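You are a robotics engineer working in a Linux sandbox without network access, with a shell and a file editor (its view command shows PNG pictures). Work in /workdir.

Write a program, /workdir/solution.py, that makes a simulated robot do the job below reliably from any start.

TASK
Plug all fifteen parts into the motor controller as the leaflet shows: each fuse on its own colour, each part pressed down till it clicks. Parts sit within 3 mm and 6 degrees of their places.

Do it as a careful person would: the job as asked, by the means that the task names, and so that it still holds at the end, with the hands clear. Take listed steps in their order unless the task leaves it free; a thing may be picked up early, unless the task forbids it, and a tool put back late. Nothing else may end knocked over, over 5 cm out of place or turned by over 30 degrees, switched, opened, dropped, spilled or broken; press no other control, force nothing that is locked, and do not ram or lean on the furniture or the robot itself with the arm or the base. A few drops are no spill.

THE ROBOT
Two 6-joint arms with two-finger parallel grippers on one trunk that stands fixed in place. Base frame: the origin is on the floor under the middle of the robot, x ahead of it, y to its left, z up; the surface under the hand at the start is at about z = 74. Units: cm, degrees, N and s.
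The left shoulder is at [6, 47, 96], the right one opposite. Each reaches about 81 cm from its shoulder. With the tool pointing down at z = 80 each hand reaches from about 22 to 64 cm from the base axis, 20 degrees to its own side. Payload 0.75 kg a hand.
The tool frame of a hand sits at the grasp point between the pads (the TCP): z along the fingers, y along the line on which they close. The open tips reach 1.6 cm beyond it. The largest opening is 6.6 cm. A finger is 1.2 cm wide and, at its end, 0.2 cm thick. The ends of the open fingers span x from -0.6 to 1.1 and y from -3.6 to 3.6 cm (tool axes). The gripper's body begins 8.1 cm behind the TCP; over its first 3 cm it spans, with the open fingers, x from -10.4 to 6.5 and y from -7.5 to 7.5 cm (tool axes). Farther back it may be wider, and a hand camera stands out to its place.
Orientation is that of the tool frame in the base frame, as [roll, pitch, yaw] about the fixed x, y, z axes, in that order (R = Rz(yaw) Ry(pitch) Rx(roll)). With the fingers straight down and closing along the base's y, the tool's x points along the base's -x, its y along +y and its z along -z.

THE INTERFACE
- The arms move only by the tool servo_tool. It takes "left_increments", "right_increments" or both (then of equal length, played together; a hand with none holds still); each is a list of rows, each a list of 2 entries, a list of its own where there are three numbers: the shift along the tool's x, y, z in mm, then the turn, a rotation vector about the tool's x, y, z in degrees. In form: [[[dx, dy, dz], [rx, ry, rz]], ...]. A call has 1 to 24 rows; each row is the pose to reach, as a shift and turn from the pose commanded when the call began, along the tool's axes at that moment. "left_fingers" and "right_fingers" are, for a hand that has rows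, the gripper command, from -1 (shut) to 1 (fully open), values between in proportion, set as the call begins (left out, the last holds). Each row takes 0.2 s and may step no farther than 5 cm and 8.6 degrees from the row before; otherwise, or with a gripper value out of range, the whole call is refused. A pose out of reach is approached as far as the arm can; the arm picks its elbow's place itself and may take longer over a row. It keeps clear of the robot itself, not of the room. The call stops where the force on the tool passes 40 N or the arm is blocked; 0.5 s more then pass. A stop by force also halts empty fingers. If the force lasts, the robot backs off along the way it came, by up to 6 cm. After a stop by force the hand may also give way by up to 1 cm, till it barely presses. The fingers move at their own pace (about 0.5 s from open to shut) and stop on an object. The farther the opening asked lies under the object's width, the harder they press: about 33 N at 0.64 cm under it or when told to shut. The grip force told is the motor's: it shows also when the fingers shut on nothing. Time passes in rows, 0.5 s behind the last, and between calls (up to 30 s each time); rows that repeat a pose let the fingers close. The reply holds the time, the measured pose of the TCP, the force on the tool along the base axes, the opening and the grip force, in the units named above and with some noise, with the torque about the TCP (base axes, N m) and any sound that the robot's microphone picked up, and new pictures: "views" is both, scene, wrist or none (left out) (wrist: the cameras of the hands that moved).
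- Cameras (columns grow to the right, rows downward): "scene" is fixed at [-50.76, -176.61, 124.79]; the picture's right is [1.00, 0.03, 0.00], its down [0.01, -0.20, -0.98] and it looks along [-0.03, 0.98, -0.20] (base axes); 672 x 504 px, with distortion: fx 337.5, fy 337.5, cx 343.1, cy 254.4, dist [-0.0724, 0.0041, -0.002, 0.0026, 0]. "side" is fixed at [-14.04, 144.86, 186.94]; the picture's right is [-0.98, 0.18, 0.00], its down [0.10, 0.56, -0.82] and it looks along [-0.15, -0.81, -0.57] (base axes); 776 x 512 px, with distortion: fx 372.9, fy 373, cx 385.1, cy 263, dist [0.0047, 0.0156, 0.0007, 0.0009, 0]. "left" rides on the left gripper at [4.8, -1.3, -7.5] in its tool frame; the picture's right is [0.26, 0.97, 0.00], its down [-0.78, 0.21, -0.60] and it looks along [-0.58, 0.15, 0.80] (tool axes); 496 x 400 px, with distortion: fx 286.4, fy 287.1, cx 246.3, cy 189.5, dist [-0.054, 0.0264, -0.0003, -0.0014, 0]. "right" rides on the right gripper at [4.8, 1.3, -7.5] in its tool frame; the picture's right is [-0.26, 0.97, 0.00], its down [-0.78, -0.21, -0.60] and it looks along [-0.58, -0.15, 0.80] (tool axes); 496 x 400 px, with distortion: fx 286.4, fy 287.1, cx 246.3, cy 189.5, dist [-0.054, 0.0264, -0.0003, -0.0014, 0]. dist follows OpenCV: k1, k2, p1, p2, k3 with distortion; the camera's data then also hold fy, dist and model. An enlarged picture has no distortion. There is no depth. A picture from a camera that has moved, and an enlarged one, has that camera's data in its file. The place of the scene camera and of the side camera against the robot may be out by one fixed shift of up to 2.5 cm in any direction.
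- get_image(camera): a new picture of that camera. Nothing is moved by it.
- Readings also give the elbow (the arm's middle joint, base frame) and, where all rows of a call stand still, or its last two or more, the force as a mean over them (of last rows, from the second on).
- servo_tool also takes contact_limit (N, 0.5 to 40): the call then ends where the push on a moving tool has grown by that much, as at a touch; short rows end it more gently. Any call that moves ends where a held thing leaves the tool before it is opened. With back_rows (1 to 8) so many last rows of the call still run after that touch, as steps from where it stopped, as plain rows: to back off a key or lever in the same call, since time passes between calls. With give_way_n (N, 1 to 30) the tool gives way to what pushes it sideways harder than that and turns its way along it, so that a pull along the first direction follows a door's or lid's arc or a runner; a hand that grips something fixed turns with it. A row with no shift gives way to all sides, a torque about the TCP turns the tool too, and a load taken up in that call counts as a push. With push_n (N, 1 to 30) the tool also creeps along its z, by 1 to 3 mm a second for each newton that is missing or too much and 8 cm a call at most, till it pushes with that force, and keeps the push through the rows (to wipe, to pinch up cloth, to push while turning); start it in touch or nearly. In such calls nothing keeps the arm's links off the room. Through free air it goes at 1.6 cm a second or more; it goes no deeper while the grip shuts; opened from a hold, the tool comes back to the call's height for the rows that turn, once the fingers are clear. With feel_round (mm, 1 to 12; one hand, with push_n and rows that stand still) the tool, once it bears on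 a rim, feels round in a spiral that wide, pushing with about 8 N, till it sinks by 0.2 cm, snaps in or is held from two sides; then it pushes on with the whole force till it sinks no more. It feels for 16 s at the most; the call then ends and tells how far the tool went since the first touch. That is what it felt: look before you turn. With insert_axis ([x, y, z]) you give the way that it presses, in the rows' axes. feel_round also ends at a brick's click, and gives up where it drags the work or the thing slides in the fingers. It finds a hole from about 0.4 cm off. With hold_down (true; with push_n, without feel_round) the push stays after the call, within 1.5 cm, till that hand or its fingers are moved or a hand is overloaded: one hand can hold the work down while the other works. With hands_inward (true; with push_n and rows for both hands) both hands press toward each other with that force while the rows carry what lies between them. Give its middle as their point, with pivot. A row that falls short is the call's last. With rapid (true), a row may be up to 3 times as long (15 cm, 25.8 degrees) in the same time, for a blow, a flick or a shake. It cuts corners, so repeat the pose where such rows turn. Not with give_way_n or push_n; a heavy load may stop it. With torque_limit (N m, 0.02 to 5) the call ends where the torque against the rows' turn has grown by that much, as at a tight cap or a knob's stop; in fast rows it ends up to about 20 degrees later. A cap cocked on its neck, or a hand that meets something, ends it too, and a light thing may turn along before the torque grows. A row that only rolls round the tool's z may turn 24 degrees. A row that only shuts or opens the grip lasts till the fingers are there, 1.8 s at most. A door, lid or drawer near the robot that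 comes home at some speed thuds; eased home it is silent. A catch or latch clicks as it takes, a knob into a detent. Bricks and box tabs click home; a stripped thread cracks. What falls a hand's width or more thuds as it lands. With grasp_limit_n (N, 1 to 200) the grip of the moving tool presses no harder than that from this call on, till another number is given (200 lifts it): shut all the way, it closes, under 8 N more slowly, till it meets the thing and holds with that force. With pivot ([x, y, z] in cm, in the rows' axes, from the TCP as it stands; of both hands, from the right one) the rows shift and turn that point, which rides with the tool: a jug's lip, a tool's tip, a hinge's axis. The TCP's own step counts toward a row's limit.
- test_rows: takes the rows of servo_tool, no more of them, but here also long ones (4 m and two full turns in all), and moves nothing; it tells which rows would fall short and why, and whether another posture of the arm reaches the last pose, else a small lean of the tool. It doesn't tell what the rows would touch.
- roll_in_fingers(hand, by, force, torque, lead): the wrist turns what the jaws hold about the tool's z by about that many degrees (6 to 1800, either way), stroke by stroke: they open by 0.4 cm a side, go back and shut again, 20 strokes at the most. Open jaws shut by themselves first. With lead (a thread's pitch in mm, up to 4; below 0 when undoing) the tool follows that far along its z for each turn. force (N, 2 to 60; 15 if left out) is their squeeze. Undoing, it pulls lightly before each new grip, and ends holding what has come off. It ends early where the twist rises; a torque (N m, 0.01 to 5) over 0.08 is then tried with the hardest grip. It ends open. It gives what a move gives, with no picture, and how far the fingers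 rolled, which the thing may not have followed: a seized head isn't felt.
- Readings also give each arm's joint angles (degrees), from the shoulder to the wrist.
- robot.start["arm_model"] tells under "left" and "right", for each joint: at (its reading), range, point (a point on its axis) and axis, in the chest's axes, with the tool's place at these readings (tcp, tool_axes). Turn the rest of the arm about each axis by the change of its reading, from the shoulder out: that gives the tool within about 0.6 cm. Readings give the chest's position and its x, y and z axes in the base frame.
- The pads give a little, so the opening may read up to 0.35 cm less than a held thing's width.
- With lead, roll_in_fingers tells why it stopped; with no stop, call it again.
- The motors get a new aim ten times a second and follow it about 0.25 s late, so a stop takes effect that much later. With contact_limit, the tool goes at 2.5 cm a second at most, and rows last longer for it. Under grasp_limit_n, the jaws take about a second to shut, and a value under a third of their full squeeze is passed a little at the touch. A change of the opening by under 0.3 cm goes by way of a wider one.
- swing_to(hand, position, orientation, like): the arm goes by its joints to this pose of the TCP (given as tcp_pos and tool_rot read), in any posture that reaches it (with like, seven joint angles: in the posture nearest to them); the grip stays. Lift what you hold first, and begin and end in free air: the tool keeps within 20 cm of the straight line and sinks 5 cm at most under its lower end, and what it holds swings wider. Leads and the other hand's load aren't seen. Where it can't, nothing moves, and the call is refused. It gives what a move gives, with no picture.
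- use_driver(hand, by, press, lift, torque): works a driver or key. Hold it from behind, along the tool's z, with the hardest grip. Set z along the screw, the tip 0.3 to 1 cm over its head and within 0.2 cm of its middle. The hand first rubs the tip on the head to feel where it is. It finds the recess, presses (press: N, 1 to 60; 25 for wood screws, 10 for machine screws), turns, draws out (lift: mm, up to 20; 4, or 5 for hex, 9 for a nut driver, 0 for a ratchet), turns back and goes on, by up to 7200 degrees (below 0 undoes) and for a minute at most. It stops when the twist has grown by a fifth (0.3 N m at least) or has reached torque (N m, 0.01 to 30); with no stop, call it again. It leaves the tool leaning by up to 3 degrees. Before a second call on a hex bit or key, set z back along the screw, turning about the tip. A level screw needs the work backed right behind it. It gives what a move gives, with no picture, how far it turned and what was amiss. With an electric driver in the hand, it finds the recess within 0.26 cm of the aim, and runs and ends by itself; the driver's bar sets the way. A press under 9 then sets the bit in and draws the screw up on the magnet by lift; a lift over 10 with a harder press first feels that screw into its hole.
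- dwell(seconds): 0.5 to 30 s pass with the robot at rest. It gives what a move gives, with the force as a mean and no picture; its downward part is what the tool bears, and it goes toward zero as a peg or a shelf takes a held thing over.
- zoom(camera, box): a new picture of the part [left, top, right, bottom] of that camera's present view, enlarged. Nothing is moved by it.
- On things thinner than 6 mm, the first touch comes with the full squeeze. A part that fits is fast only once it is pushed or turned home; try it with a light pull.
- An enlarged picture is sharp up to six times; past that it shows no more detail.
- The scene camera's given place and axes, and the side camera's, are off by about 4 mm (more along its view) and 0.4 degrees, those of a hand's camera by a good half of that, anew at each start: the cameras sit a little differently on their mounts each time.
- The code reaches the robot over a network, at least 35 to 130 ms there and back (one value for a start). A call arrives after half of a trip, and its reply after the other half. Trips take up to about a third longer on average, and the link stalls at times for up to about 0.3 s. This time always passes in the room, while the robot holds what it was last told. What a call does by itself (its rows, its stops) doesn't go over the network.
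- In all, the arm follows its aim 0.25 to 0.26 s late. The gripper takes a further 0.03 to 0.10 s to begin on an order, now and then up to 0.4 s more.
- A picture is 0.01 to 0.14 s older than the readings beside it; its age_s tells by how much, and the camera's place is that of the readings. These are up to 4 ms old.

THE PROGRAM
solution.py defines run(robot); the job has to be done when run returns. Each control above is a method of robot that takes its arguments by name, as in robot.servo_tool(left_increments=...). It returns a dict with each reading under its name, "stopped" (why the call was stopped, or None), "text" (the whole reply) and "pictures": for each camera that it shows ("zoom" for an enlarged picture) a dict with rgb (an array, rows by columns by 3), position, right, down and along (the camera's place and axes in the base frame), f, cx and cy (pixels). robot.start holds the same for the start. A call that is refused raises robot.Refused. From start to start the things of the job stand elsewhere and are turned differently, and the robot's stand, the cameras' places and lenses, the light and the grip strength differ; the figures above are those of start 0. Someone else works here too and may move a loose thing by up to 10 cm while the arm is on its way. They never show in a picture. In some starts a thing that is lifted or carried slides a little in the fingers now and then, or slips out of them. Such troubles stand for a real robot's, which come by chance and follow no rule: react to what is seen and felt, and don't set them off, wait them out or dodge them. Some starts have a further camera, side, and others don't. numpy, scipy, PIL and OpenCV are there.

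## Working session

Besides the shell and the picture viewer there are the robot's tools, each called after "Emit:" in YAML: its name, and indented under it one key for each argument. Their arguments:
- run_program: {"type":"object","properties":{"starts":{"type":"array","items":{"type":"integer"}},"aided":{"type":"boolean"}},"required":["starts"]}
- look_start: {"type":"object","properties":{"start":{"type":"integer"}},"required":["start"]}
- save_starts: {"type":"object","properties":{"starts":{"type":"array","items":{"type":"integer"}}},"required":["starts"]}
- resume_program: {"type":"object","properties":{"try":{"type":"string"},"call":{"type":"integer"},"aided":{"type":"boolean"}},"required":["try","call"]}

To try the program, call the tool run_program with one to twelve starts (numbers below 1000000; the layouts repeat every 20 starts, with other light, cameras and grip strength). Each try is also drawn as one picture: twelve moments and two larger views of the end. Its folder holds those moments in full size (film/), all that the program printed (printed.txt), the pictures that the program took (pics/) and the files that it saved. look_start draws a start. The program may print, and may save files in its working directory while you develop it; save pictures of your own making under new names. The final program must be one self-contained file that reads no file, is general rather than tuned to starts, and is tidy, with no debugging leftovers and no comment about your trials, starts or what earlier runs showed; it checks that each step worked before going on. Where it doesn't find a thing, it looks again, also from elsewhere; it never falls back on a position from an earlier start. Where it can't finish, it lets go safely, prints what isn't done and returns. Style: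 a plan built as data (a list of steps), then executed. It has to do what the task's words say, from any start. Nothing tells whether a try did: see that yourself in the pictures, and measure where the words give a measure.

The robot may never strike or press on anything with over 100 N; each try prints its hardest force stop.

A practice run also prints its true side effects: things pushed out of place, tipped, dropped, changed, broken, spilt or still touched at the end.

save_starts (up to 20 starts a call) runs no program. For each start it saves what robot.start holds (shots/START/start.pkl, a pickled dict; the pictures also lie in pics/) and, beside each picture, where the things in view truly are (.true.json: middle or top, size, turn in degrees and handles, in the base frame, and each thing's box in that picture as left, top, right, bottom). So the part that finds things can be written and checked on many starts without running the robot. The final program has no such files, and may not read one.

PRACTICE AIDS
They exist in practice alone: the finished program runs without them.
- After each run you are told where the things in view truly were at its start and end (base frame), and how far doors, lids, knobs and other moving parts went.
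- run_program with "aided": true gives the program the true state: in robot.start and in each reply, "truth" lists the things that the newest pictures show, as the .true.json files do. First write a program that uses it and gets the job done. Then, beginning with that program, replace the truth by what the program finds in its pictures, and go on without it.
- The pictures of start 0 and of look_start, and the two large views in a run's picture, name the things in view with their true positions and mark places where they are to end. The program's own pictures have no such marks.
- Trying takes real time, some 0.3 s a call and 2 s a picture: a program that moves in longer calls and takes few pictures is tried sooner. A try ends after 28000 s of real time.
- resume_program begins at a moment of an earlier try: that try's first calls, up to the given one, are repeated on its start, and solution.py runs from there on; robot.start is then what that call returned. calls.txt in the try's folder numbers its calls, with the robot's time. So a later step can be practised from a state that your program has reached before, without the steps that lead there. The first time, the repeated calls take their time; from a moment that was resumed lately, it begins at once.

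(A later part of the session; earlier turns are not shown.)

```bash
cd /workdir && cat src/c_vision.py src/d_hand.py
```

```text
# ---------------------------------------------------------------------------
# Vision: draw the model as a camera would see it, and fit its edges to the picture
# ---------------------------------------------------------------------------

NEAR = 0.8
SWEEP_FROM = 26
UNLIKE = 12.0


def tones(rgb):
    """Colours, scaled so that light and shade count for little."""
    logs = np.log(np.asarray(rgb, np.float32) + 20)
    brightness = logs.mean(-1, keepdims=True)
    return (logs - brightness) / 0.13 + brightness / 0.55


def unlikeness(tones_a, tones_b):
    return np.minimum(np.sum((tones_a - tones_b) ** 2, -1), UNLIKE)


class View:
    """An undistorted picture, the pose of its camera, and the items that were in the hands at the time."""

    def __init__(self, picture, camera):
        self.smooth = cv2.GaussianBlur(picture["rgb"].astype(np.float32), (0, 0), 0.8)
        self.height, self.width = self.smooth.shape[:2]
        self.f = picture["f"]
        self.centre = np.array([picture["cx"], picture["cy"]])
        self.camera = camera
        self.foreground = []

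    def around(self, point, radius):
        """The part of the view that shows a ball; None if its middle is out of sight."""
        local = apply(inverse(self.camera), point)
        if local[2] < NEAR or not self.inside(self.pixels(local)):
            return None
        half = radius * self.f / local[2] + 12
        left, top = np.maximum(self.pixels(local) - half, 0).astype(int)
        right, bottom = (self.pixels(local) + half).astype(int)
        part = copy(self)
        part.smooth, part.centre = self.smooth[top:bottom, left:right], self.centre - [left, top]
        part.height, part.width = part.smooth.shape[:2]
        return part

    def shrunk(self, factor):
        small = copy(self)
        small.smooth = cv2.resize(self.smooth, None, fx=factor, fy=factor, interpolation=cv2.INTER_AREA)
        small.f, small.centre = self.f * factor, (self.centre + 0.5) * factor - 0.5
        small.height, small.width = small.smooth.shape[:2]
        return small

    def pixels(self, local):
        return local[..., :2] / local[..., 2:] * self.f + self.centre

    def project(self, points):
        return self.pixels(apply(inverse(self.camera), points))

    def on_level(self, pixels, z):
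        """Where the rays through these pixels meet the level plane at z."""
        flat = (np.asarray(pixels, float) - self.centre) / self.f
        rays = np.concatenate([flat, np.ones_like(flat[..., :1])], -1) @ self.camera[:3, :3].T
        return self.camera[:3, 3] + rays * (z - self.camera[2, 3]) / np.minimum(rays[..., 2:], -1e-6)

    def inside(self, pixels, margin=0):
        return np.all((pixels >= margin) & (pixels <= [self.width - 1 - margin, self.height - 1 - margin]), -1)


def clipped(corners):
    """The part of a polygon that lies in front of the camera."""
    result = []
    for a, b in zip(corners, np.roll(corners, -1, 0)):
        if a[2] >= NEAR:
            result.append(a)
        if (a[2] >= NEAR) != (b[2] >= NEAR):
            result.append(a + (b - a) * (NEAR - a[2]) / (b[2] - a[2]))
    return np.array(result)


class Drawing:
    """Which face of which item shows at each pixel of a view. An item is (shape, pose)."""

    def __init__(self, view, items):
        self.view, self.items = view, items
        self.face = np.full((view.height, view.width), -1, np.int32)
        self.nearness = np.zeros(self.face.shape, np.float32)
        self.offsets = np.r_[0, np.cumsum([len(shape.colours) for shape, _ in items])]
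        self.colours = np.vstack([shape.colours for shape, _ in items] + [[np.nan] * 3])
        self.planes = np.zeros((len(self.colours), 3))
        self.columns = ((np.arange(view.width) - view.centre[0]) / view.f).astype(np.float32)
        self.rows = ((np.arange(view.height) - view.centre[1]) / view.f).astype(np.float32)[:, None]
        for (shape, frame), offset in zip(items, self.offsets):
            self._draw(shape, inverse(view.camera) @ frame, offset)
        self.gain = self._gain()
        self.colours = np.minimum(self.colours * self.gain, 255)

    def _draw(self, shape, local, offset):
        view, first = self.view, shape.first
        points = apply(local, shape.points)
        normals = shape.normals @ local[:3, :3].T
        distance = np.sum(normals * points[first[:-1]], 1)
        pixels = view.pixels(np.c_[points[:, :2], np.maximum(points[:, 2], 1e-3)])
        cut = np.minimum.reduceat(points[:, 2], first[:-1]) < NEAR
        ahead = np.maximum.reduceat(points[:, 2], first[:-1]) > NEAR
        within = np.all((np.maximum.reduceat(pixels, first[:-1]) >= 0)
                        & (np.minimum.reduceat(pixels, first[:-1]) < [view.width, view.height]), 1)
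        for face in np.flatnonzero((distance < -1e-3) & ahead & (within | cut)):
            span = slice(first[face], first[face + 1])
            outline = view.pixels(clipped(points[span])) if cut[face] else pixels[span]
            left, top = np.maximum(np.floor(outline.min(0)), 0).astype(int)
            right, bottom = np.minimum(np.ceil(outline.max(0)) + 1, [view.width, view.height]).astype(int)
            if left >= right or top >= bottom:
                continue
            mask = np.zeros((bottom - top, right - left), np.uint8)
            cv2.fillPoly(mask, [np.round((outline - [left, top]) * 16).astype(np.int32)], 1, shift=4)
            plane = self.planes[offset + face] = normals[face] / distance[face]
            a, b, c = plane.astype(np.float32)
            nearness = a * self.columns[left:right] + (b * self.rows[top:bottom] + c)
            nearness = np.minimum(nearness, np.float32(1 / max(points[span, 2].min(), NEAR)))
            shows = (nearness > self.nearness[top:bottom, left:right]) & mask.view(bool)
            np.copyto(self.nearness[top:bottom, left:right], nearness, where=shows)
            np.copyto(self.face[top:bottom, left:right], offset + face, where=shows)

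    def _gain(self):
        """The picture's brightness and colour cast against the model's colours."""
        drawn = self.colours[self.face[::6, ::6]].reshape(-1, 3)
        usable = drawn.sum(1) > 150
        if usable.sum() < 20:
            return np.ones(3)
        return np.median(self.view.smooth[::6, ::6].reshape(-1, 3)[usable] / drawn[usable], 0)

    def mask(self, item):
        return (self.face >= self.offsets[item]) & (self.face < self.offsets[item + 1])

    def misfit(self):
        """How unlike the picture each pixel is; not a number where the model gives no colour."""
        return unlikeness(tones(self.view.smooth), tones(cv2.GaussianBlur(self.colours[self.face], (5, 5), 1.4)))

    def face_at(self, pixels):
        at = np.round(pixels).astype(int)
        return self.face[at[:, 1], at[:, 0]]

    def edge_points(self, item, spacing):
        """Points on the item's visible edges: places, normals in the picture, colour steps."""
        view, (shape, frame), offset = self.view, self.items[item], self.offsets[item]
        points = apply(inverse(view.camera) @ frame, shape.points)
        edges = np.flatnonzero(self.planes[offset + shape.face_of].any(1))
        start, end = points[edges], points[shape.next[edges]]
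        ahead = np.maximum(start[:, 2], end[:, 2]) > NEAR + 0.1
        edges, start, end = edges[ahead], start[ahead], end[ahead]
        for near, far in ((start, end), (end, start)):
            cut = near[:, 2] < NEAR
            near[cut] += (far[cut] - near[cut]) * (NEAR - near[cut, 2:]) / (far[cut, 2:] - near[cut, 2:])
        along = view.pixels(end) - view.pixels(start)
        counts = (length(along) / spacing).astype(int)
        edge = np.repeat(np.arange(len(edges)), counts)
        share = ((np.arange(len(edge)) - np.repeat(np.cumsum(counts) - counts, counts) + 1) / (counts[edge] + 1))
        share = share * start[edge, 2] / (share * start[edge, 2] + (1 - share) * end[edge, 2])
        local = start[edge] + (end[edge] - start[edge]) * share[:, None]
        keep = view.inside(view.pixels(local), 6)
        edge, local = edge[keep], local[keep]
        pixels = view.pixels(local)
        normals = along[edge][:, ::-1] * [-1, 1] / length(along[edge])[:, None]
        own = offset + shape.face_of[edges[edge]]
        other = self.face_at(pixels + 1.6 * normals)
        behind = np.sum(self.planes[other] * local, 1)
        steps = self.colours[other] - self.colours[own]
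        keep = (self.face_at(pixels - 1.6 * normals) == own) & (behind < 1.0001) & (length(steps) > 12)
        return apply(view.camera, local[keep]), normals[keep], steps[keep]


class Edges:
    """Edge points of the model, each with the likeliest matching edges in the picture."""

    def __init__(self, drawing, movers, reach, spacing):
        view = self.view = drawing.view
        found = [drawing.edge_points(item, spacing) for item in movers]
        self.points, self.normals, steps = (np.vstack(part) for part in zip(*found))
        self.pixels = view.project(self.points)
        self.offsets = self.scores = np.zeros((len(self.points), 1))
        self.weights = np.minimum(length(steps) / 70, 1)
        if len(self.points):
            (self._sweep if reach >= SWEEP_FROM else self._search)(steps, reach)

    def _sweep(self, steps, reach):
        """Shift all points together over the picture, and take the shift at which most of them meet edges."""
        small = cv2.GaussianBlur(self.view.smooth, (0, 0), 2.0)[::2, ::2]
        slopes = np.concatenate(np.gradient(small, axis=(1, 0)), -1)
        half = reach // 2
        slopes = np.pad(slopes / (length(slopes)[..., None] + 6), ((half, half), (half, half), (0, 0)))
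        patterns = (self.normals[:, :, None] * unit(steps)[:, None]).reshape(-1, 6) * self.weights[:, None]
        some = slice(None, None, len(patterns) // 400 + 1)
        total = sum(np.maximum(slopes[row:row + 2 * half + 1, column:column + 2 * half + 1] @ pattern, 0) ** 2
                    for (column, row), pattern in zip(np.round(self.pixels[some] / 2).astype(int),
                                                      patterns[some].astype(np.float32)))
        shifts = np.stack(np.meshgrid(*[np.arange(-half, half + 1) * 2] * 2), -1)
        best = shifts.reshape(-1, 2)[np.argmax(total * (1 - 0.15 * length(shifts) / reach))]
        self.offsets = (self.normals @ best)[:, None]
        self.scores = np.ones_like(self.offsets)

    def _search(self, steps, reach):
        """Look along each point's normal for steps of the expected colour."""
        offsets = np.arange(-reach - 3, reach + 4)
        lines = self.pixels[:, None] + self.normals[:, None] * offsets[:, None]
        sideways = self.normals[:, None, ::-1] * [1, -1]
        profile = np.mean([cv2.remap(self.view.smooth, (lines + side * sideways).astype(np.float32), None,
                                     cv2.INTER_LINEAR, borderMode=cv2.BORDER_REPLICATE)
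                           for side in (-1.5, 0, 1.5)], 0)
        size = length(steps)[:, None]
        change = profile[:, 2:] - profile[:, :-2]
        slope = np.einsum("ntc,nc->nt", change, steps / size)
        before, at, after = slope[:, 1:-3], slope[:, 2:-2], slope[:, 3:-1]
        wide = profile[:, 5:-1] - profile[:, 1:-5]
        likeness = np.clip((before + after) / (length(wide) + 1), 0, 1) ** 4
        scores = np.clip((before + after - 4) / (0.5 * size), 0, 1) * likeness * ((at > before) & (at >= after))
        peaks = offsets[3:-3] + 0.5 * (after - before) / np.maximum(2 * at - before - after, 1e-3)
        best = np.argsort(-scores, 1)[:, :4]
        self.scores = np.take_along_axis(scores, best, 1)
        self.offsets = np.where(self.scores > 0, np.take_along_axis(peaks, best, 1), 0)

    def match(self, motion, anchor, blur):
        """After a motion: each point's miss in pixels, its match, and its slope per twist at the anchor."""
        camera = self.view.camera
        points = apply(motion, self.points)
        local = apply(inverse(camera), points)
        misses = self.offsets - np.sum((self.view.pixels(local) - self.pixels) * self.normals, 1)[:, None]
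        chances = self.scores * np.exp(-0.5 * (misses / blur) ** 2)
        total = chances.sum(1)
        inward = -np.sum(self.normals * local[:, :2], 1) / local[:, 2]
        slope = np.c_[self.normals, inward] * self.view.f / local[:, 2:] @ camera[:3, :3].T @ anchor[:3, :3]
        slope = np.c_[slope, np.cross(apply(inverse(anchor), points), slope)]
        return (chances * misses).sum(1) / (total + 1e-9), total / (total + 0.15) * 1.15, slope


@dataclass
class Fit:
    motion: np.ndarray
    score: float
    points: int
    information: np.ndarray


def align(scenes, movers, anchor, freedom, reaches=(10, 4), spacing=5):
    """Find the rigid motion that lays some items' edges on those in the pictures.

    scenes: (view, items) pairs; movers: the items that move; freedom: covariance of the
    motion in the anchor's frame; reaches: how many pixels are searched, pass by pass.
    """
    prior = np.linalg.inv(freedom)
    twist, score, count, information = np.zeros(6), 0.0, 0, prior
    motion = np.eye(4)
    for reach in reaches:
        undo = inverse(motion)
        sets = [Edges(Drawing(view, [(shape, motion @ frame if i in movers else frame)
                                     for i, (shape, frame) in enumerate(items)]), movers, reach, spacing)
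                for view, items in scenes]
        weights = np.concatenate([edges.weights for edges in sets])
        count = len(weights)
        if count < 8:
            return Fit(np.eye(4), 0.0, count, prior)
        sharpest = 20.0 if reach >= SWEEP_FROM else 1.0
        for blur in np.r_[np.geomspace(reach * 0.6, sharpest, 4 + int(reach / sharpest) // 2), sharpest, sharpest]:
            matches = [edges.match(motion @ undo, anchor @ shift(*twist[:3]), blur) for edges in sets]
            misses, match, slope = (np.concatenate(part) for part in zip(*matches))
            weighted = slope.T * (match * weights / blur ** 2)
            information = weighted @ slope + prior
            step = np.linalg.solve(information, weighted @ misses - prior @ twist)
            twist = to_twist(moved(from_twist(twist), step))
            motion = anchor @ from_twist(twist) @ inverse(anchor)
        score = float(np.minimum(match, 1) @ weights / weights.sum())
    return Fit(motion, score, count, information)




# ---------------------------------------------------------------------------
# The arms
# ---------------------------------------------------------------------------

DOWN = pose(np.diag([-1.0, 1.0, -1.0]))
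FULL_OPENING = 6.6
MOST_ROWS, ROW_SECONDS = 24, 0.2

# How the soft joints trail their aims. A joint's lever is how far the tool rises per radian.
SAG_PER_LEVER = np.array([0, 2.13, 1.37, 2.2, 0.76, 0]) * DEG / 100
DEAD_BAND = np.array([0.15, 0.23, 0, 0.19, 0.21, 0.2]) * DEG
DEAD_BAND_PER_LEVER = np.array([0, 1.16, 1.37, 0, 0, 0]) * DEG / 100
GIVE_PER_TORQUE = np.array([0.25, 0.235, 0.147, 0.59, 0.59, 1]) * DEG / 100


class Trouble(Exception):
    """A step did not work."""


def pointing(yaw, tilt):
    """The tool's attitude, leaning from straight down toward the direction yaw."""
    return turn("z", yaw) @ turn("y", -tilt) @ DOWN


def between(start, end, share):
    return moved(start, difference(end, start) * share)


def shares(start, end, cm, degrees):
    """Where to divide the way between two poses, so that no step is longer than this."""
    way = difference(end, start)
    count = int(max(length(way[:3]) / cm, length(way[3:]) / (degrees * DEG))) + 1
    return np.arange(1, count + 1) / count


class Link:
    """The robot, its newest readings, and the count of clicks that it has heard."""

    def __init__(self, robot):
        self.robot, self.readings, self.clicks = robot, dict(robot.start), 0

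    def call(self, name, **arguments):
        try:
            reply = getattr(self.robot, name)(**arguments)
        except self.robot.Refused as refusal:
            raise Trouble(f"{name} was refused: {refusal}") from refusal
        self.readings.update(reply)
        self.clicks += any(sound in str(reply.get("heard")) for sound in ("snap", "click"))
        return reply


class Chain:
    """The six joints of an arm, as the motors read them. At zero readings the arm points straight up."""

    def __init__(self, start, side):
        model = start["arm_model"][side]
        chest = shift(*start["chest position"])
        self.used = [i for i, (low, high) in enumerate(model["range"]) if high > low]
        self.range = np.radians(model["range"])[self.used]
        self.points = apply(chest, model["point"])[self.used]
        self.axes = unit(np.array(model["axis"])[self.used])
        self.tool = chest @ shift(*model["tcp"])
        tool, axes, self.points = self._joints(-np.radians(model["at"])[self.used])
        self.tool, self.axes = shift(*tool[:3, 3]), np.round(axes)
        self.shoulder, elbow, wrist = self.points[[1, 2, 4]]
        self.upper, self.fore, self.hand = length([elbow - self.shoulder, wrist - elbow, tool[:3, 3] - wrist])
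        self.crook = np.arcsin((elbow - self.shoulder)[0] / self.upper)

    def _joints(self, angles):
        frame, axes, points = np.eye(4), [], []
        for axis, point, angle in zip(self.axes, self.points, angles):
            axes.append(frame[:3, :3] @ axis)
            points.append(apply(frame, point))
            rotation = turn_matrix(axis * angle)
            frame = frame @ pose(rotation, point - rotation @ point)
        return frame @ self.tool, np.array(axes), np.array(points)

    def forward(self, angles):
        return self._joints(angles)[0]

    def slopes(self, angles):
        """The tool's twist for each joint's turn."""
        tool, axes, points = self._joints(angles)
        return np.c_[np.cross(axes, tool[:3, 3] - points), axes].T

    def backward(self, goal):
        """The joint angles for a pose, with the elbow up; stretched if the pose is too far."""
        wrist = apply(goal, [0, 0, -self.hand]) - self.shoulder
        bend = np.arccos(np.clip((wrist @ wrist - self.upper ** 2 - self.fore ** 2) / (2 * self.upper * self.fore), -1, 1))
        lean = np.arctan2(length(wrist[:2]), wrist[2]) - np.arctan2(np.sin(bend), self.upper / self.fore + np.cos(bend))
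        bearing = np.arctan2(wrist[1], wrist[0])
        rest = turn("y", -(lean + bend) / DEG) @ turn("z", -bearing / DEG) @ goal
        return self.axes.sum(1) * [bearing, lean - self.crook, bend + self.crook, np.arctan2(rest[1, 2], rest[0, 2]),
                                   np.arccos(np.clip(rest[2, 2], -1, 1)), np.arctan2(rest[2, 1], -rest[2, 0])]


class Calibration:
    """A Kalman filter for where the tool truly is, in the board's frame, at given joint angles.

    Its state: the joints' offsets and gains, the place of the arm's foot, and a rest that holds locally.
    """

    MIDDLE = np.array([0, 0.8, 1.1, 0, 0.7, 0])
    REST = spread(0.12, 0.3)

    def __init__(self, chain, board):
        self.chain, self.base = chain, inverse(board)
        self.state = np.zeros(24)
        self.covariance = np.diag(np.r_[(np.array([1, 1.5, 2, 3.5, 3.5, 3.5]) * DEG) ** 2, np.full(6, 0.012 ** 2),
                                        np.diag(spread((4, 4, 1), (0.4, 0.4, 6))), np.diag(self.REST)])
        self.last_seen = np.zeros(6)

    def tool(self, angles, state=None):
        offsets, gains, foot, rest = np.reshape(self.state if state is None else state, (4, 6))
        frame = self.chain.forward(angles + offsets + gains * (angles - self.MIDDLE))
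        return from_twist(foot) @ self.base @ frame @ from_twist(rest)

    def angles(self, goal):
        """The readings at which the tool is at a goal."""
        offsets, gains, foot, rest = np.reshape(self.state, (4, 6))
        angles = self.chain.backward(inverse(from_twist(foot) @ self.base) @ goal @ inverse(from_twist(rest)))
        return (angles - offsets + gains * self.MIDDLE) / (1 + gains)

    def _slopes(self, angles):
        undo = inverse(self.tool(angles))
        return np.array([to_twist(undo @ self.tool(angles, self.state + step)) for step in np.eye(24) * 1e-4]).T / 1e-4

    def predict(self, angles):
        """Let the local rest fade with the way gone. Gives the covariance of the tool's pose, in its axes."""
        keep = 0.9 * np.exp(-length(angles - self.last_seen) / 0.5)
        fading = np.r_[np.ones(18), np.full(6, keep)]
        self.state, self.last_seen = self.state * fading, angles
        self.covariance = self.covariance * np.outer(fading, fading)
        self.covariance[18:, 18:] += (1 - keep ** 2) * self.REST
        slopes = self._slopes(angles)
        return slopes @ self.covariance @ slopes.T

    def loosen(self, cm):
        """Allow for the kit having slid on the table."""
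        self.covariance[12:18, 12:18] += spread((cm, cm, 0), (0, 0, 2 * cm))

    def update(self, angles, seen, covariance):
        slopes = self._slopes(angles)
        expected = slopes @ self.covariance @ slopes.T
        gain = self.covariance @ slopes.T @ np.linalg.inv(expected)
        for _ in range(3):
            self.state = self.state + gain @ to_twist(inverse(self.tool(angles)) @ seen)
        self.covariance = self.covariance - gain @ (expected - covariance) @ gain.T


class Hand:
    """An arm with its gripper and camera. Its poses are in the board's frame."""

    def __init__(self, link, side):
        self.link, self.side = link, side
        self.sign = 1 if side == "left" else -1
        self.chain = Chain(link.robot.start, side)
        self.calibration = Calibration(self.chain, np.eye(4))
        self.lens = link.robot.start["pictures"][side]
        axes = Rotation.from_matrix(np.transpose([self.lens[key] for key in ("right", "down", "along")]))
        self.mount = inverse(self.read_pose()) @ pose(axes.as_matrix(), self.lens["position"])
        self.command = self.read_pose()
        self.part = self.in_hand = None

    def reading(self, name):
        return self.link.readings[f"{self.side}_{name}"]

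    def read_pose(self):
        attitude = Rotation.from_euler("xyz", self.reading("tool_rot"), degrees=True)
        return pose(attitude.as_matrix(), self.reading("tcp_pos"))

    def angles(self):
        """The joint angles, refined by the tool's position, which reads finer."""
        angles = np.radians(self.reading("joint angles"))[self.chain.used]
        miss = self.reading("tcp_pos") - self.chain.forward(angles)[:3, 3]
        return angles + np.linalg.pinv(self.chain.slopes(angles)[:3]) @ miss

    def tool(self):
        return self.calibration.tool(self.angles())

    def held(self):
        return self.tool() @ self.in_hand

    def fingers(self):
        opening, tool = self.reading("opening"), self.tool()
        return [(fingertips(opening), tool), (knuckles(opening), tool)]

    def strain(self, tool):
        """How awkward a pose is for the arm; infinite if it cannot work there."""
        _, shoulder, elbow, roll, wrist, twist = self.calibration.angles(tool) / DEG
        if shoulder > 67 or elbow < 24 or not 12 < wrist < 120 or abs(roll) > 130 or abs(twist) > 168:
            return np.inf
        return sum(max(excess, 0) ** 2 for excess in ((shoulder - 52) / 6, (50 - elbow) / 12, (30 - wrist) / 10))

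    def viewpoint(self, target, distance, azimuth, elevation):
        """The tool's pose at which the camera faces a point."""
        attitude = pointing(azimuth - self.sign * 14.5, 53 - elevation)
        return shift(*(target - apply(attitude @ self.mount, [0, 0, distance]))) @ attitude

    def picture(self, at=None, zoom=1.0):
        """A view of the hand's camera, enlarged round a point."""
        camera = self.tool() @ self.mount
        size = np.array(self.lens["rgb"].shape[1::-1])
        half = size / zoom / 2
        middle = half if at is None else np.clip(View(self.lens, camera).project(at), half, size - half)
        box = [int(round(edge)) for edge in np.r_[middle - half, middle + half]]
        return View(self.link.call("zoom", camera=self.side, box=box)["pictures"]["zoom"], camera)

    def synchronise(self):
        """In free air: make the commanded pose, from which all rows count, a known one."""
        goal = shift(z=1) @ self.read_pose()
        self.link.call("swing_to", hand=self.side, position=goal[:3, 3].tolist(), orientation=self.reading("tool_rot"))
        self.command = goal

    def _aim(self, angles, sides=0.0, force=0.0):
        """The command that brings the joints to these angles from these sides, and presses down."""
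        levers = self.chain.slopes(angles)[2]
        aim = (angles + levers * (SAG_PER_LEVER - force * GIVE_PER_TORQUE)
               + sides * (DEAD_BAND + np.abs(levers) * DEAD_BAND_PER_LEVER))
        return self.chain.forward(np.clip(aim, *(self.chain.range + [0.6 * DEG, -0.6 * DEG]).T))

    def _send(self, aims, opening=None):
        rows = [between(start, end, share) for start, end in zip([self.command] + aims, aims)
                for share in shares(start, end, 4.9, 8.4)]
        options = {}
        if opening is not None:
            options[self.side + "_fingers"] = float(np.clip(2 * opening / FULL_OPENING - 1, -1, 1))
        for first in range(0, len(rows), MOST_ROWS):
            batch = rows[first:first + MOST_ROWS]
            twists = [to_twist(inverse(self.command) @ row) for row in batch]
            options[self.side + "_increments"] = [[(t[:3] * 10).tolist(), (t[3:] / DEG).tolist()] for t in twists]
            reply = self.link.call("servo_tool", **options)
            if reply["stopped"] or "out of reach" in reply["text"]:
                self.command = self.read_pose()
                raise Trouble(reply["stopped"] or f"the {self.side} hand cannot reach there")
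            self.command = batch[-1]

    def move(self, *goals, speed=16.0, opening=None, force=0.0):
        """Go through poses on straight lines (cm/s), taking up the joints' dead bands first."""
        aims, angles = [], self.angles()
        for goal, pace in zip(goals, np.broadcast_to(speed, len(goals))):
            start, end = angles, self.calibration.angles(goal)
            first, last = self.chain.forward(start), self.chain.forward(end)
            stages = shares(first, last, pace * ROW_SECONDS, 7)
            for share in stages:
                attitude = self.chain.forward(start + share * (end - start))[:3, :3]
                ahead = self.chain.backward(pose(attitude, between(first, last, share)[:3, 3]))
                sides = np.clip((ahead - angles) * len(stages) / (0.1 * DEG), -1, 1)
                if share == stages[0]:
                    aims.append(self._aim(angles, sides))
                aims.append(self._aim(ahead, sides, force))
                angles = ahead
        self._send(aims, opening)

    def carry(self, *goals, **options):
        """Move the held part through poses."""
        self.move(*(goal @ inverse(self.in_hand) for goal in goals), **options)

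    def press(self, force, rows=2, opening=None):
        """Stay in place and bear down with a force (N)."""
        self._send([self._aim(self.angles(), force=force)] * rows, opening)
```

```bash
cd /workdir && cat src/e_world.py src/f_grasps.py
```

```text
# ---------------------------------------------------------------------------
# What is known of the bench
# ---------------------------------------------------------------------------

BOARD_ABOVE_FLOOR = 76.4
ON_SURFACE = spread((0.4, 0.4, 0.02), (0.3, 0.3, 6))
FALLEN = spread(0.4, 12)
IN_FOAM = spread((0.4, 0.4, 0.02), (0.3, 0.3, 0.4))


@dataclass(eq=False)
class Part:
    """A part that has been seen. It has no pose while it is held, and a socket once it has clicked."""
    kind: Kind
    pose: np.ndarray
    socket: Socket = None

    def middle(self):
        return apply(self.pose, self.kind.middle)


@dataclass
class Sighting:
    """A part's pose as fitted to pictures: how well its edges match, and how ill its colours."""
    pose: np.ndarray
    edges: float = 0.0
    misfit: float = UNLIKE

    @property
    def merit(self):
        return self.edges - self.misfit / UNLIKE


def surface(points):
    """The height of the board, a pad, the mat or the table under points."""
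    height = np.full(np.shape(points)[:-1], TABLE_Z)
    for (x, y, *size), z in LEVELS:
        height[np.all(np.abs(np.asarray(points)[..., :2] - [x, y]) < np.divide(size, 2), -1)] = z
    return height


def rectangles(view, mask, z, size):
    """Poses of the level patches in a mask that may be rectangles of a size, the likeliest first."""
    mask = cv2.morphologyEx(mask.astype(np.uint8), cv2.MORPH_OPEN, np.ones((3, 3)))
    mask = cv2.morphologyEx(mask, cv2.MORPH_CLOSE, np.ones((5, 5)))
    found = []
    for outline in cv2.findContours(mask, cv2.RETR_EXTERNAL, cv2.CHAIN_APPROX_SIMPLE)[0]:
        middle, sides, angle = cv2.minAreaRect(view.on_level(outline[:, 0], z)[:, :2].astype(np.float32))
        for sides, yaw in ((sides, angle), (sides[::-1], angle + 90)):
            misfit = np.abs(np.divide(sides, size) - 1).max()
            if misfit < 0.3:
                found.append((misfit, shift(*middle) @ turn("z", (yaw + 90) % 180 - 90)))
    return [frame for _, frame in sorted(found, key=lambda entry: entry[0])]


def hues(view):
    """The shares of red, green and blue at each pixel."""
    rgb = view.smooth + 8
    return np.moveaxis(rgb / rgb.sum(-1, keepdims=True), -1, 0)


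def find_mount(hand, view):
    """Correct the camera's place on the hand by the outline of the fingers."""
    scene = hand.fingers() + [(BACKDROP, view.camera)]
    fit = align([(view, scene)], [0, 1], view.camera, spread(0.15, 0.1), (24, 14, 5), 4)
    if fit.score > 0.4:
        view.camera = inverse(fit.motion) @ view.camera
        hand.mount = inverse(hand.tool()) @ view.camera


def find_board(hand, view):
    """Set up a hand's calibration from the board in a view that was taken in the robot's frame."""
    red, green, blue = hues(view)
    trials = []
    for frame in rectangles(view, green > np.maximum(red, blue) + 0.06, BOARD_ABOVE_FLOOR, BOARD_SIZE)[:2]:
        for yaw in (0, 180):
            board = frame @ shift(z=BOARD_ABOVE_FLOOR) @ turn("z", yaw)
            fit = align([(view, [(KIT, board)] + hand.fingers())], [0], board, spread(2, 4), (24, 12, 6, 3), 3)
            trials.append((fit.score, fit.motion @ board))
    score, board = max(trials, key=lambda trial: trial[0], default=(0, None))
    if score < 0.63:
        return False
    seen = inverse(board) @ hand.tool()
    hand.calibration = Calibration(hand.chain, shift(*board[:2, 3], BOARD_ABOVE_FLOOR) @ turn("z", heading(board)))
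    hand.calibration.update(hand.angles(), seen, spread(0.7, 0.9))
    return True


def attitudes(kind):
    """Rotations about 22 degrees apart that cover all the ways in which a part can lie."""
    ups = []
    for up in unit(np.array([np.subtract(corner, 2) for corner in np.ndindex(5, 5, 5) if corner != (2, 2, 2)])):
        if all(apply(turn("z", twin), up) @ other < 0.98 for other in ups for twin in kind.twins):
            ups.append(up)
    tips = [pose(Rotation.align_vectors([UP], [up])[0].as_matrix()) for up in ups]
    return [turn("z", yaw) @ tip for tip in tips for yaw in np.arange(0, 360, 22.5)]


class ColourMatch:
    """How much better than the known scene each of a part's colours explains each pixel of a view."""

    def __init__(self, kind, view, items):
        self.kind, self.view = kind, view
        drawing = Drawing(view, items + view.foreground)
        strange = np.nan_to_num(np.where(drawing.face < 0, 5, drawing.misfit()))
        in_sight = drawing.face < drawing.offsets[len(items)]
        self.gains = {colour: (strange - unlikeness(tones(view.smooth), tones(np.minimum(colour * drawing.gain, 255))))
                      .astype(np.float32) * in_sight for colour in {colour for _, colour in kind.faces if colour}}

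    def spots(self):
        """The places of the patches that have the part's own colour, the clearest first."""
        view = self.view
        evidence = np.maximum(np.maximum(*(self.gains[colour] for colour in self.kind.colours)) - 2, 0)
        evidence = cv2.morphologyEx(evidence, cv2.MORPH_OPEN, np.ones((3, 3)))
        size = 0.5 * self.kind.radius * view.f / length(view.on_level(view.centre, 0) - view.camera[:3, 3])
        evidence = cv2.GaussianBlur(evidence, (0, 0), size) - 2 * cv2.GaussianBlur(evidence, (0, 0), 3 * size)
        rows, columns = np.nonzero((evidence == cv2.dilate(evidence, np.ones((9, 9)))) & (evidence > 0.05))
        pixels = np.c_[columns, rows][np.argsort(-evidence[rows, columns])]
        spots = view.on_level(pixels, surface(view.on_level(pixels, 0))[:, None] + 0.5)
        return spots[view.inside(pixels, 3) & np.all(np.abs(spots[:, :2]) < [24, 36], 1)]

    def slide(self, guess):
        """Shift a pose along the level to where its colours fit best. Gives the gain and the pose."""
        view, middle = self.view, apply(guess, self.kind.middle)
        faces = Drawing(view, [(self.kind.shape, guess)]).face
        left, top, width, height = cv2.boundingRect((faces >= 0).astype(np.uint8))
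        if not width:
            return 0.0, guess
        faces = faces[top:top + height, left:left + width]
        colours = [colour for _, colour in self.kind.faces] + [None]
        total = sum(cv2.matchTemplate(gain, np.float32([each == colour for each in colours])[faces], cv2.TM_CCORR)
                    for colour, gain in self.gains.items())
        _, best, _, corner = cv2.minMaxLoc(total)
        return best, shift(*(view.on_level(view.project(middle) + corner - [left, top], middle[2]) - middle)) @ guess


class Bench:
    """The kit and its parts, in the board's frame."""

    def __init__(self, hands):
        self.hands, self.parts = hands, []

    def standing(self, without=None):
        return [part for part in self.parts if part is not without and part.pose is not None]

    def items(self, without=None):
        return [(KIT, np.eye(4))] + [(part.kind.shape, part.pose) for part in self.standing(without)]

    def fingers(self):
        return [item for hand in self.hands for item in hand.fingers()]

    def gaps(self, points, without=None):
        """How far points are from the sockets, from the parts and from what lies under them."""
        gaps = points[:, 2] - surface(points)
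        for shape, frame in [(socket.shape, np.eye(4)) for socket in SOCKETS.values()] + self.items(without)[1:]:
            local = apply(inverse(frame), points)
            gaps = np.minimum(gaps, np.maximum(shape.low - local, local - shape.high).max(1) - 0.1)
        return gaps

    def register(self, hand, view, reach=50):
        """Find from a view where the hand is, and teach its calibration. Tells whether the view fits."""
        angles = hand.angles()
        freedom = hand.calibration.predict(angles)
        tool = hand.tool()
        view.camera = tool @ hand.mount
        scene = self.items() + self.fingers() + [(each.part.kind.shape, each.held()) for each in self.hands if each.part]
        fit = align([(view, scene)], [0], tool, freedom, (reach, 12, 4))
        if fit.score > 0.5:
            hand.calibration.update(angles, inverse(fit.motion) @ tool, np.linalg.inv(fit.information))
            view.camera = hand.tool() @ hand.mount
        view.foreground = self.fingers()
        return fit.score > 0.5 or fit.points < 60

    def sight(self, kind, guess, views, freedom, without=None, axes=None, reaches=(10, 4)):
        """Fit a part's pose to views, from a guess."""
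        middle = apply(guess, kind.middle)
        crops = [view.around(middle, kind.radius + 1) for view in views]
        others = self.items(without)
        scenes = [(crop, [(kind.shape, guess)] + others + crop.foreground) for crop in crops if crop]
        if not scenes:
            return Sighting(guess)
        fit = align(scenes, [0], pose(axes, middle), freedom, reaches, 3)
        found = fit.motion @ guess
        drawings = [Drawing(crop, [(kind.shape, found)] + items[1:]) for crop, items in scenes]
        misfits = np.concatenate([drawing.misfit()[drawing.mask(0)] for drawing in drawings])
        misfits = misfits[~np.isnan(misfits)]
        return Sighting(found, fit.score, misfits.mean()) if len(misfits) > 40 else Sighting(guess)

    def find(self, kind, views, fallen=False):
        """The best sighting of a part that is not yet known: as packed in the foam, or lying in any way."""
        best = Sighting(None)
        for view in views:
            for spot in ColourMatch(kind, view, self.items()).spots()[:3]:
                crop = view.around(spot, 2 * kind.radius)
                match = ColourMatch(kind, crop.shrunk(min(90 / max(crop.width, crop.height), 1)), self.items())
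                guesses = [shift(*(spot - apply(attitude, kind.middle))[:2],
                                 surface(spot) - apply(attitude, kind.shape.points)[:, 2].min()) @ attitude
                           for attitude in attitudes(kind)] if fallen else [shift(*spot[:2], PAD_Z - kind.in_foam)]
                for _, guess in sorted(map(match.slide, guesses), key=lambda entry: -entry[0])[:12]:
                    sighting = self.sight(kind, guess, views, FALLEN if fallen else IN_FOAM)
                    best = max(best, sighting, key=lambda each: each.merit)
                if best.merit > 0.4:
                    return best
        return best


# ---------------------------------------------------------------------------
# Grasps
# ---------------------------------------------------------------------------

TIP_Z, TIP_X = 1.6, (-0.11, 0.89)
FINGER_ROOM = 1.6
STEEPEST = 57


def hand_points(opening):
    """Points on the hand's outside, in the tool frame, and the gap that each has to keep."""
    fingers = [(x, side * (opening / 2 + y), TIP_Z - 6 * s) for s in np.linspace(0, 1, 13) for side in (1, -1)
               for x in np.linspace(TIP_X[0] - 2.1 * s, TIP_X[1] + 1.5 * s, 4) for y in (0.55 * s, 0.15 + 2.5 * s)]
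    camera = [(x, y, z) for x, z in ((2.9, -4.8), (5.8, -6.8)) for y in np.linspace(-3, 3, 7)]
    body = [(x, y, -8.1) for x in np.linspace(-10.4, 6.5, 12) for y in np.linspace(-7.5, 7.5, 13)]
    points = np.array(fingers + camera + body)
    return points, np.minimum(0.1 * (TIP_Z - points[:, 2]), 0.6) - 0.05


class Grasp:
    """A way for a hand to hold a part: across a direction, with the tool leaning by an angle from the part's top."""

    def __init__(self, hand, kind, yaw, tilt):
        self.hand, self.kind, self.yaw, self.tilt = hand, kind, yaw, tilt
        self.flat = yaw % 90 == 0
        self.tool = shift(*kind.middle) @ pointing(yaw, tilt) @ shift(-np.mean(TIP_X), 0, -1)

    @property
    def width(self):
        return np.ptp(self.kind.shape.points @ self.tool[:3, 1])

    def cost(self, place):
        """How awkward this grasp is with the part at a place; infinite if it is impossible."""
        tool = place @ self.tool
        lean = np.arccos(np.clip(-tool[2, 2], -1, 1)) / DEG
        if lean > STEEPEST or abs(tool[2, 1]) > 0.6:
            return np.inf
        unusual = 2 * self.kind.body[0] * abs(np.sin(self.yaw * DEG))
        return (((lean - 25) / 18) ** 2 + 20 * tool[2, 1] ** 2 + 2 * (tool[2, 0] > 0) + unusual
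                + max(self.hand.strain(tool), self.hand.strain(shift(z=3) @ tool)))

    def fit(self, bench, places, seat=None):
        """Slide the fingers to where they hold most of the part. Tells whether the hand is then clear everywhere."""
        size_x, size_y, low, high = self.kind.body
        half = self.flat * (size_y if self.yaw % 180 else size_x) / 2
        along, up = (grid.ravel() for grid in np.meshgrid(np.linspace(-1, 1, 21), np.linspace(low, high, 7)))
        attitude = pointing(self.yaw, self.tilt)
        contacts = apply(inverse(attitude) @ turn("z", self.yaw), np.c_[along * half, 0 * along, up])
        steps = np.arange(-1.5, 1.51, 0.05)
        slides = np.stack(np.meshgrid(steps, [0], steps), -1).reshape(-1, 3) + (inverse(attitude) @ self.tool)[:3, 3]
        x, _, z = np.moveaxis(contacts - slides[:, None], -1, 0)
        within = np.minimum(0.55 - np.abs(x - np.mean(TIP_X)), np.minimum(z, TIP_Z - z))
        overlap = np.clip(0.5 + within / 0.3, 0, 1) @ (1 - 0.3 * along ** 2) / len(along)
        floors = [(place, surface(apply(place, self.kind.middle))) for place in places]
        if seat is not None:
            floors.append((np.eye(4), self.kind.floor if self.yaw % 180 != 90 else max(self.kind.floor, low)))
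        for frame, floor in floors:
            for corner in TIP_X:
                overlap[apply(frame @ attitude, slides + [corner, 0, TIP_Z])[:, 2] < floor - 0.02] = 0
        self.tool = attitude @ shift(*slides[np.argmax(overlap)])
        return overlap.max() > 0.15

    def clear(self, bench, part, place):
        points, needs = hand_points(self.width + FINGER_ROOM)
        return np.all(bench.gaps(apply(place @ self.tool, points), part) > needs)


def grasps_at(hands, kind, place):
    """The grasps that are possible with the part at a place, each with its cost."""
    grasps = [Grasp(hand, kind, hold + flip, tilt) for hand in hands for hold in kind.holds for flip in (0, 180)
              for tilt in range(-175, 181, 5)
              if (place @ pointing(hold + flip, tilt))[2, 2] < -np.cos(STEEPEST * DEG)]
    costs = [grasp.cost(place) for grasp in grasps]
    return [(cost, grasp) for cost, grasp in zip(costs, grasps) if cost < np.inf]


def best_grasp(bench, part, start, options, goal, plugging):
    """Of the grasps at a start, the best that also works at a goal, and its cost."""
    ranked = sorted(((cost + grasp.cost(goal), grasp) for cost, grasp in options), key=lambda entry: entry[0])
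    for cost, grasp in ranked:
        if cost == np.inf:
            break
        grasp = copy(grasp)
        fits = grasp.fit(bench, [start], goal) if plugging else grasp.fit(bench, [start, goal])
        if fits and grasp.clear(bench, part, start) and grasp.clear(bench, part, goal):
            return cost, grasp
    return np.inf, None


def next_move(bench, part, socket):
    """The grasp with which to take a part, and where to: its seat, or a free spot from which it can get there."""
    kind = part.kind
    options = grasps_at(bench.hands, kind, part.pose)
    _, grasp = best_grasp(bench, part, part.pose, options, socket.seat, True)
    if grasp:
        return grasp, socket.seat
    spot = shift(-BOARD_SIZE[0] / 2 - 2.8, 0, MAT_Z)
    routes = []
    for yaw in range(0, 360, 30):
        place = spot @ turn("z", yaw)
        there, grasp = best_grasp(bench, part, part.pose, options, place, False)
        if grasp:
            onward, _ = best_grasp(bench, part, place, grasps_at(bench.hands, kind, place), socket.seat, True)
            routes.append((there + onward, grasp, place))
    cost, grasp, place = min(routes, key=lambda route: route[0], default=(np.inf, None, None))
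    if cost == np.inf:
        raise Trouble(f"there is no way to take the {kind.name}")
    return grasp, place
```

```bash
cd /workdir && cat src/g_work.py
```

```text
# ---------------------------------------------------------------------------
# Skills
# ---------------------------------------------------------------------------

TRAVEL_Z = 5.0
IN_FINGERS = spread((0.3, 0.1, 0.3), (4, 10, 4))


class SlotSearch:
    """Where the slot may be, against where it was seen, after touches that did not go in."""

    STEP, PLAY = 0.02, 0.04

    def __init__(self):
        self.offsets = np.stack(np.meshgrid(*[np.arange(-15, 16) * self.STEP] * 2), -1)
        self.chance = sum(weight * np.exp(-0.5 * (length(self.offsets) / cm) ** 2) for weight, cm in ((1, 0.04), (0.05, 0.1)))
        self.aim, self.misses = np.zeros(2), []

    def next_offset(self):
        trim = np.sum(self.misses, 0) / (len(self.misses) + 1)
        self.aim = self.offsets.reshape(-1, 2)[np.argmax(cv2.GaussianBlur(self.chance, (0, 0), 2.5))] - trim
        return self.aim

    def blocked_at(self, offset):
        self.misses.append(offset - self.aim)
        self.chance *= 1 - 0.8 * (np.abs(self.offsets - offset).max(-1) < self.PLAY)


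class Worker:
    """Both hands at the bench."""

    def __init__(self, robot):
        self.link = Link(robot)
        self.hands = [Hand(self.link, side) for side in ("left", "right")]
        self.bench = Bench(self.hands)

    def other(self, hand):
        return self.hands[hand is self.hands[0]]

    # Moving about

    def lifted(self, hand, tool):
        """A pose raised until the hand and what it holds pass over everything."""
        points = hand_points(FULL_OPENING)[0]
        if hand.part:
            points = np.vstack([points, apply(hand.in_hand, hand.part.kind.shape.points)])
        return shift(z=max(0, TRAVEL_Z - apply(tool, points)[:, 2].min())) @ tool

    def travel(self, hand, goal, opening=None):
        """Go up, across and down to a pose."""
        start = hand.tool()
        legs = [(self.lifted(hand, start), 10), (self.lifted(hand, goal), 18), (goal, 7)]
        legs = [leg for leg, (before, _) in zip(legs, [(start, 0)] + legs) if length(difference(leg[0], before)) > 0.01]
        hand.move(*(leg[0] for leg in legs), speed=[leg[1] for leg in legs], opening=opening)

    def stand_aside(self, hand):
        goal = shift(-12, hand.sign * 26, 9) @ pointing(-hand.sign * 45, 20)
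        if length(difference(goal, hand.tool())) > 2:
            self.travel(hand, goal)

    # Looking

    def look(self, hand, at=None, zoom=1.0):
        view = hand.picture(at, zoom)
        if not self.bench.register(hand, view):
            hand.calibration.loosen(0.5)
            self.bench.register(hand, view, 130)
        return view

    def find_kit(self):
        for hand in self.hands:
            hand.move(shift(38, hand.sign * 30, 100) @ DOWN, opening=FULL_OPENING)
            hand.synchronise()
        for hand in self.hands:
            for x, y, z in ((43, 4, 100), (40, 0, 103), (46, 10, 100), (40, -6, 104), (36, 14, 106)):
                hand.move(shift(x, hand.sign * y, z) @ pointing(-hand.sign * 15, 12))
                view = hand.picture()
                find_mount(hand, view)
                if find_board(hand, view):
                    break
            else:
                raise Trouble("the main board is not to be seen")
            self.bench.register(hand, view, 12)
            for y, distance, azimuth, elevation in ((6, 27, 0, 50), (3, 21, 50, 32), (8, 19, 0, 30)):
                hand.move(hand.viewpoint([0, hand.sign * y, 0], distance, -hand.sign * azimuth, elevation))
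                self.bench.register(hand, hand.picture(), 24)
            self.find_parts(hand)
            self.stand_aside(hand)

    def find_parts(self, hand):
        """Look over the pad on this hand's side."""
        views, middle = [], np.array([0, hand.sign * 22, 0])
        for distance, elevation, zoom in ((31, 55, 2.0), (25, 40, 1.6)):
            hand.move(hand.viewpoint(middle, distance, 0, elevation))
            views.append(self.look(hand, middle, zoom))
        for kind in sorted({socket.kind for socket in SOCKETS.values()}, key=lambda kind: (-kind.radius, kind.name)):
            wanted = sum(socket.kind is kind for socket in SOCKETS.values())
            for _ in range(wanted - sum(part.kind is kind for part in self.bench.parts)):
                sighting = self.bench.find(kind, views)
                if sighting.merit < 0.25:
                    break
                self.bench.parts.append(Part(kind, sighting.pose))

    def inspect(self, hand):
        """Find how the part sits in the hand, with both cameras. Gives how far its foot was from where it was thought."""
        kind, watcher = hand.part.kind, self.other(hand)
        before = hand.held()
        at = apply(before, [0, 0, 0.3])
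        views = [hand.picture(at, 1.6), watcher.picture(at, 4.5)]
        for each, view in zip((hand, watcher), views):
            if not self.bench.register(each, view):
                each.calibration.loosen(0.5)
                self.bench.register(each, view, 130)
        tool, best = hand.tool(), Sighting(hand.held())
        pivot = pose(tool[:3, :3], apply(hand.held(), kind.middle))
        for lean, reaches in ((0, (12, 6, 3)), (0, (40, 12, 4)), (10, (40, 12, 4)), (-10, (40, 12, 4)),
                              (22, (60, 12, 4)), (-22, (60, 12, 4))):
            guess = pivot @ turn("y", lean) @ inverse(pivot) @ hand.held()
            sighting = self.bench.sight(kind, guess, views, IN_FINGERS, axes=tool[:3, :3], reaches=reaches)
            best = max(best, sighting, key=lambda each: each.merit)
            if best.merit > 0.6:
                break
        hand.in_hand = inverse(tool) @ best.pose
        return length(difference(best.pose, before)[:3])

    # Handling

    def pick(self, grasp, part):
        hand, kind = grasp.hand, part.kind
        self.stand_aside(self.other(hand))
        self.travel(hand, shift(z=2.5) @ part.pose @ grasp.tool, grasp.width + FINGER_ROOM)
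        for zoom, height in ((1.0, 0.8), (1.2, 0)):
            view = self.look(hand, part.middle(), zoom)
            in_foam = part.pose[2, 3] < surface(part.middle()) - 0.4
            sighting = self.bench.sight(kind, part.pose, [view], IN_FOAM if in_foam else ON_SURFACE, part, reaches=(30, 10, 4))
            if sighting.merit < 0.2:
                raise Trouble(f"the {kind.name} is not where it was")
            part.pose = sighting.pose
            goal = part.pose @ grasp.tool
            tips = apply(goal, [[x, 0, TIP_Z] for x in TIP_X])
            lands = tips[:, 2].min() < surface(part.middle()) + 0.1
            hand.move(shift(z=height - 0.15 * lands) @ goal, speed=4)
        for _ in range(3):
            if length(difference(goal, hand.tool())[:3]) < 0.2:
                break
            hand.move(goal, speed=3)
        hand.press(1.5, 3, opening=0)
        if abs(hand.reading("opening") - grasp.width) > 0.35:
            raise Trouble(f"the fingers did not take the {kind.name}")
        in_hand = inverse(hand.tool()) @ part.pose
        across = apply(in_hand, kind.shape.points)[:, 1]
        hand.part, hand.in_hand, part.pose = part, shift(y=-(across.min() + across.max()) / 2) @ in_hand, None
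        self.pull_out(hand)

    def pull_out(self, hand):
        """Draw the part straight up. Pins that bind in the foam get a harder pull."""
        start = hand.tool()
        for force in (5, 9, 13, 7, 17):
            hand.move(shift(z=1.1) @ start, speed=2, force=-force)
            if hand.tool()[2, 3] > start[2, 3] + 0.95:
                break
        else:
            raise Trouble(f"the {hand.part.kind.name} is stuck")
        for each in self.hands:
            each.calibration.loosen(0.05)

    def bring(self, hand, place):
        """Hold the part just above a place, where the other hand's camera sees it too."""
        watcher = self.other(hand)
        self.travel(hand, shift(z=0.9) @ place @ inverse(hand.in_hand))
        self.travel(watcher, watcher.viewpoint(apply(place, UP / 2), 25, -watcher.sign * 68, 28), FULL_OPENING)
        self.inspect(hand)
        for _ in range(3):
            hand.carry(shift(z=0.4) @ place, speed=3)
            if self.inspect(hand) < 0.15:
                break

    def release(self, hand):
        part = hand.part
        hand.press(1.0)
        part.pose = hand.held()
        hand.part = hand.in_hand = None
        hand.press(0, opening=hand.reading("opening") + FINGER_ROOM)
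        hand.move(shift(z=2.5) @ hand.tool(), speed=5)
        for each in self.hands:
            each.calibration.loosen(0.05)
        views = [self.look(hand, part.middle(), 1.6), self.look(self.other(hand), part.middle(), 4.5)]
        sighting = self.bench.sight(part.kind, part.pose, views, spread(0.3, 4), part, reaches=(30, 10, 4))
        part.pose = sighting.pose
        return sighting

    def set_down(self, hand, place):
        self.bring(hand, place)
        hand.carry(shift(z=-0.25) @ place, speed=1.5)
        self.release(hand)

    def insert(self, hand, socket):
        part = hand.part
        mouth = shift(z=part.kind.depth) @ socket.seat
        self.bring(hand, mouth)
        search = SlotSearch()
        for touch in range(1, 25):
            aim = shift(*search.next_offset()) @ mouth
            clicks = self.link.clicks
            hand.carry(shift(z=0.3) @ aim, speed=3)
            if touch % 6 == 0:
                self.inspect(hand)
            hand.carry(shift(z=-0.45) @ aim, speed=1.5)
            miss = difference(hand.held(), mouth)
            if miss[2] > -0.17:
                search.blocked_at(miss[:2])
            elif self.press_home(hand, socket, clicks):
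                part.socket = socket
                self.release(hand)
                part.pose = socket.seat
                return
        raise Trouble(f"the {part.kind.name} does not go into {socket.name}")

    def press_home(self, hand, socket, clicks):
        """Slide the part down its slot and press harder and harder. Tells whether it clicked."""
        def proud():
            return hand.held()[2, 3] - socket.seat[2, 3]

        hand.move(shift(z=-proud() - 0.2) @ hand.tool(), speed=1.5)
        for force in (10, 14, 18, 22, 26, 30):
            if self.link.clicks > clicks or (force > 14 and proud() > 0.45):
                break
            hand.press(force)
        if self.link.clicks == clicks:
            hand.press(0)
            hand.move(shift(z=hand.part.kind.depth + 0.5 - proud()) @ hand.tool(), speed=2)
            self.inspect(hand)
        return self.link.clicks > clicks

    def plug_in(self, name):
        socket = SOCKETS[name]
        part = max((part for part in self.bench.parts if part.kind is socket.kind and not part.socket),
                   key=lambda part: part.pose[1, 3])
        while not part.socket:
            grasp, place = next_move(self.bench, part, socket)
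            self.pick(grasp, part)
            if place is socket.seat:
                self.insert(grasp.hand, socket)
            else:
                self.set_down(grasp.hand, place)
```

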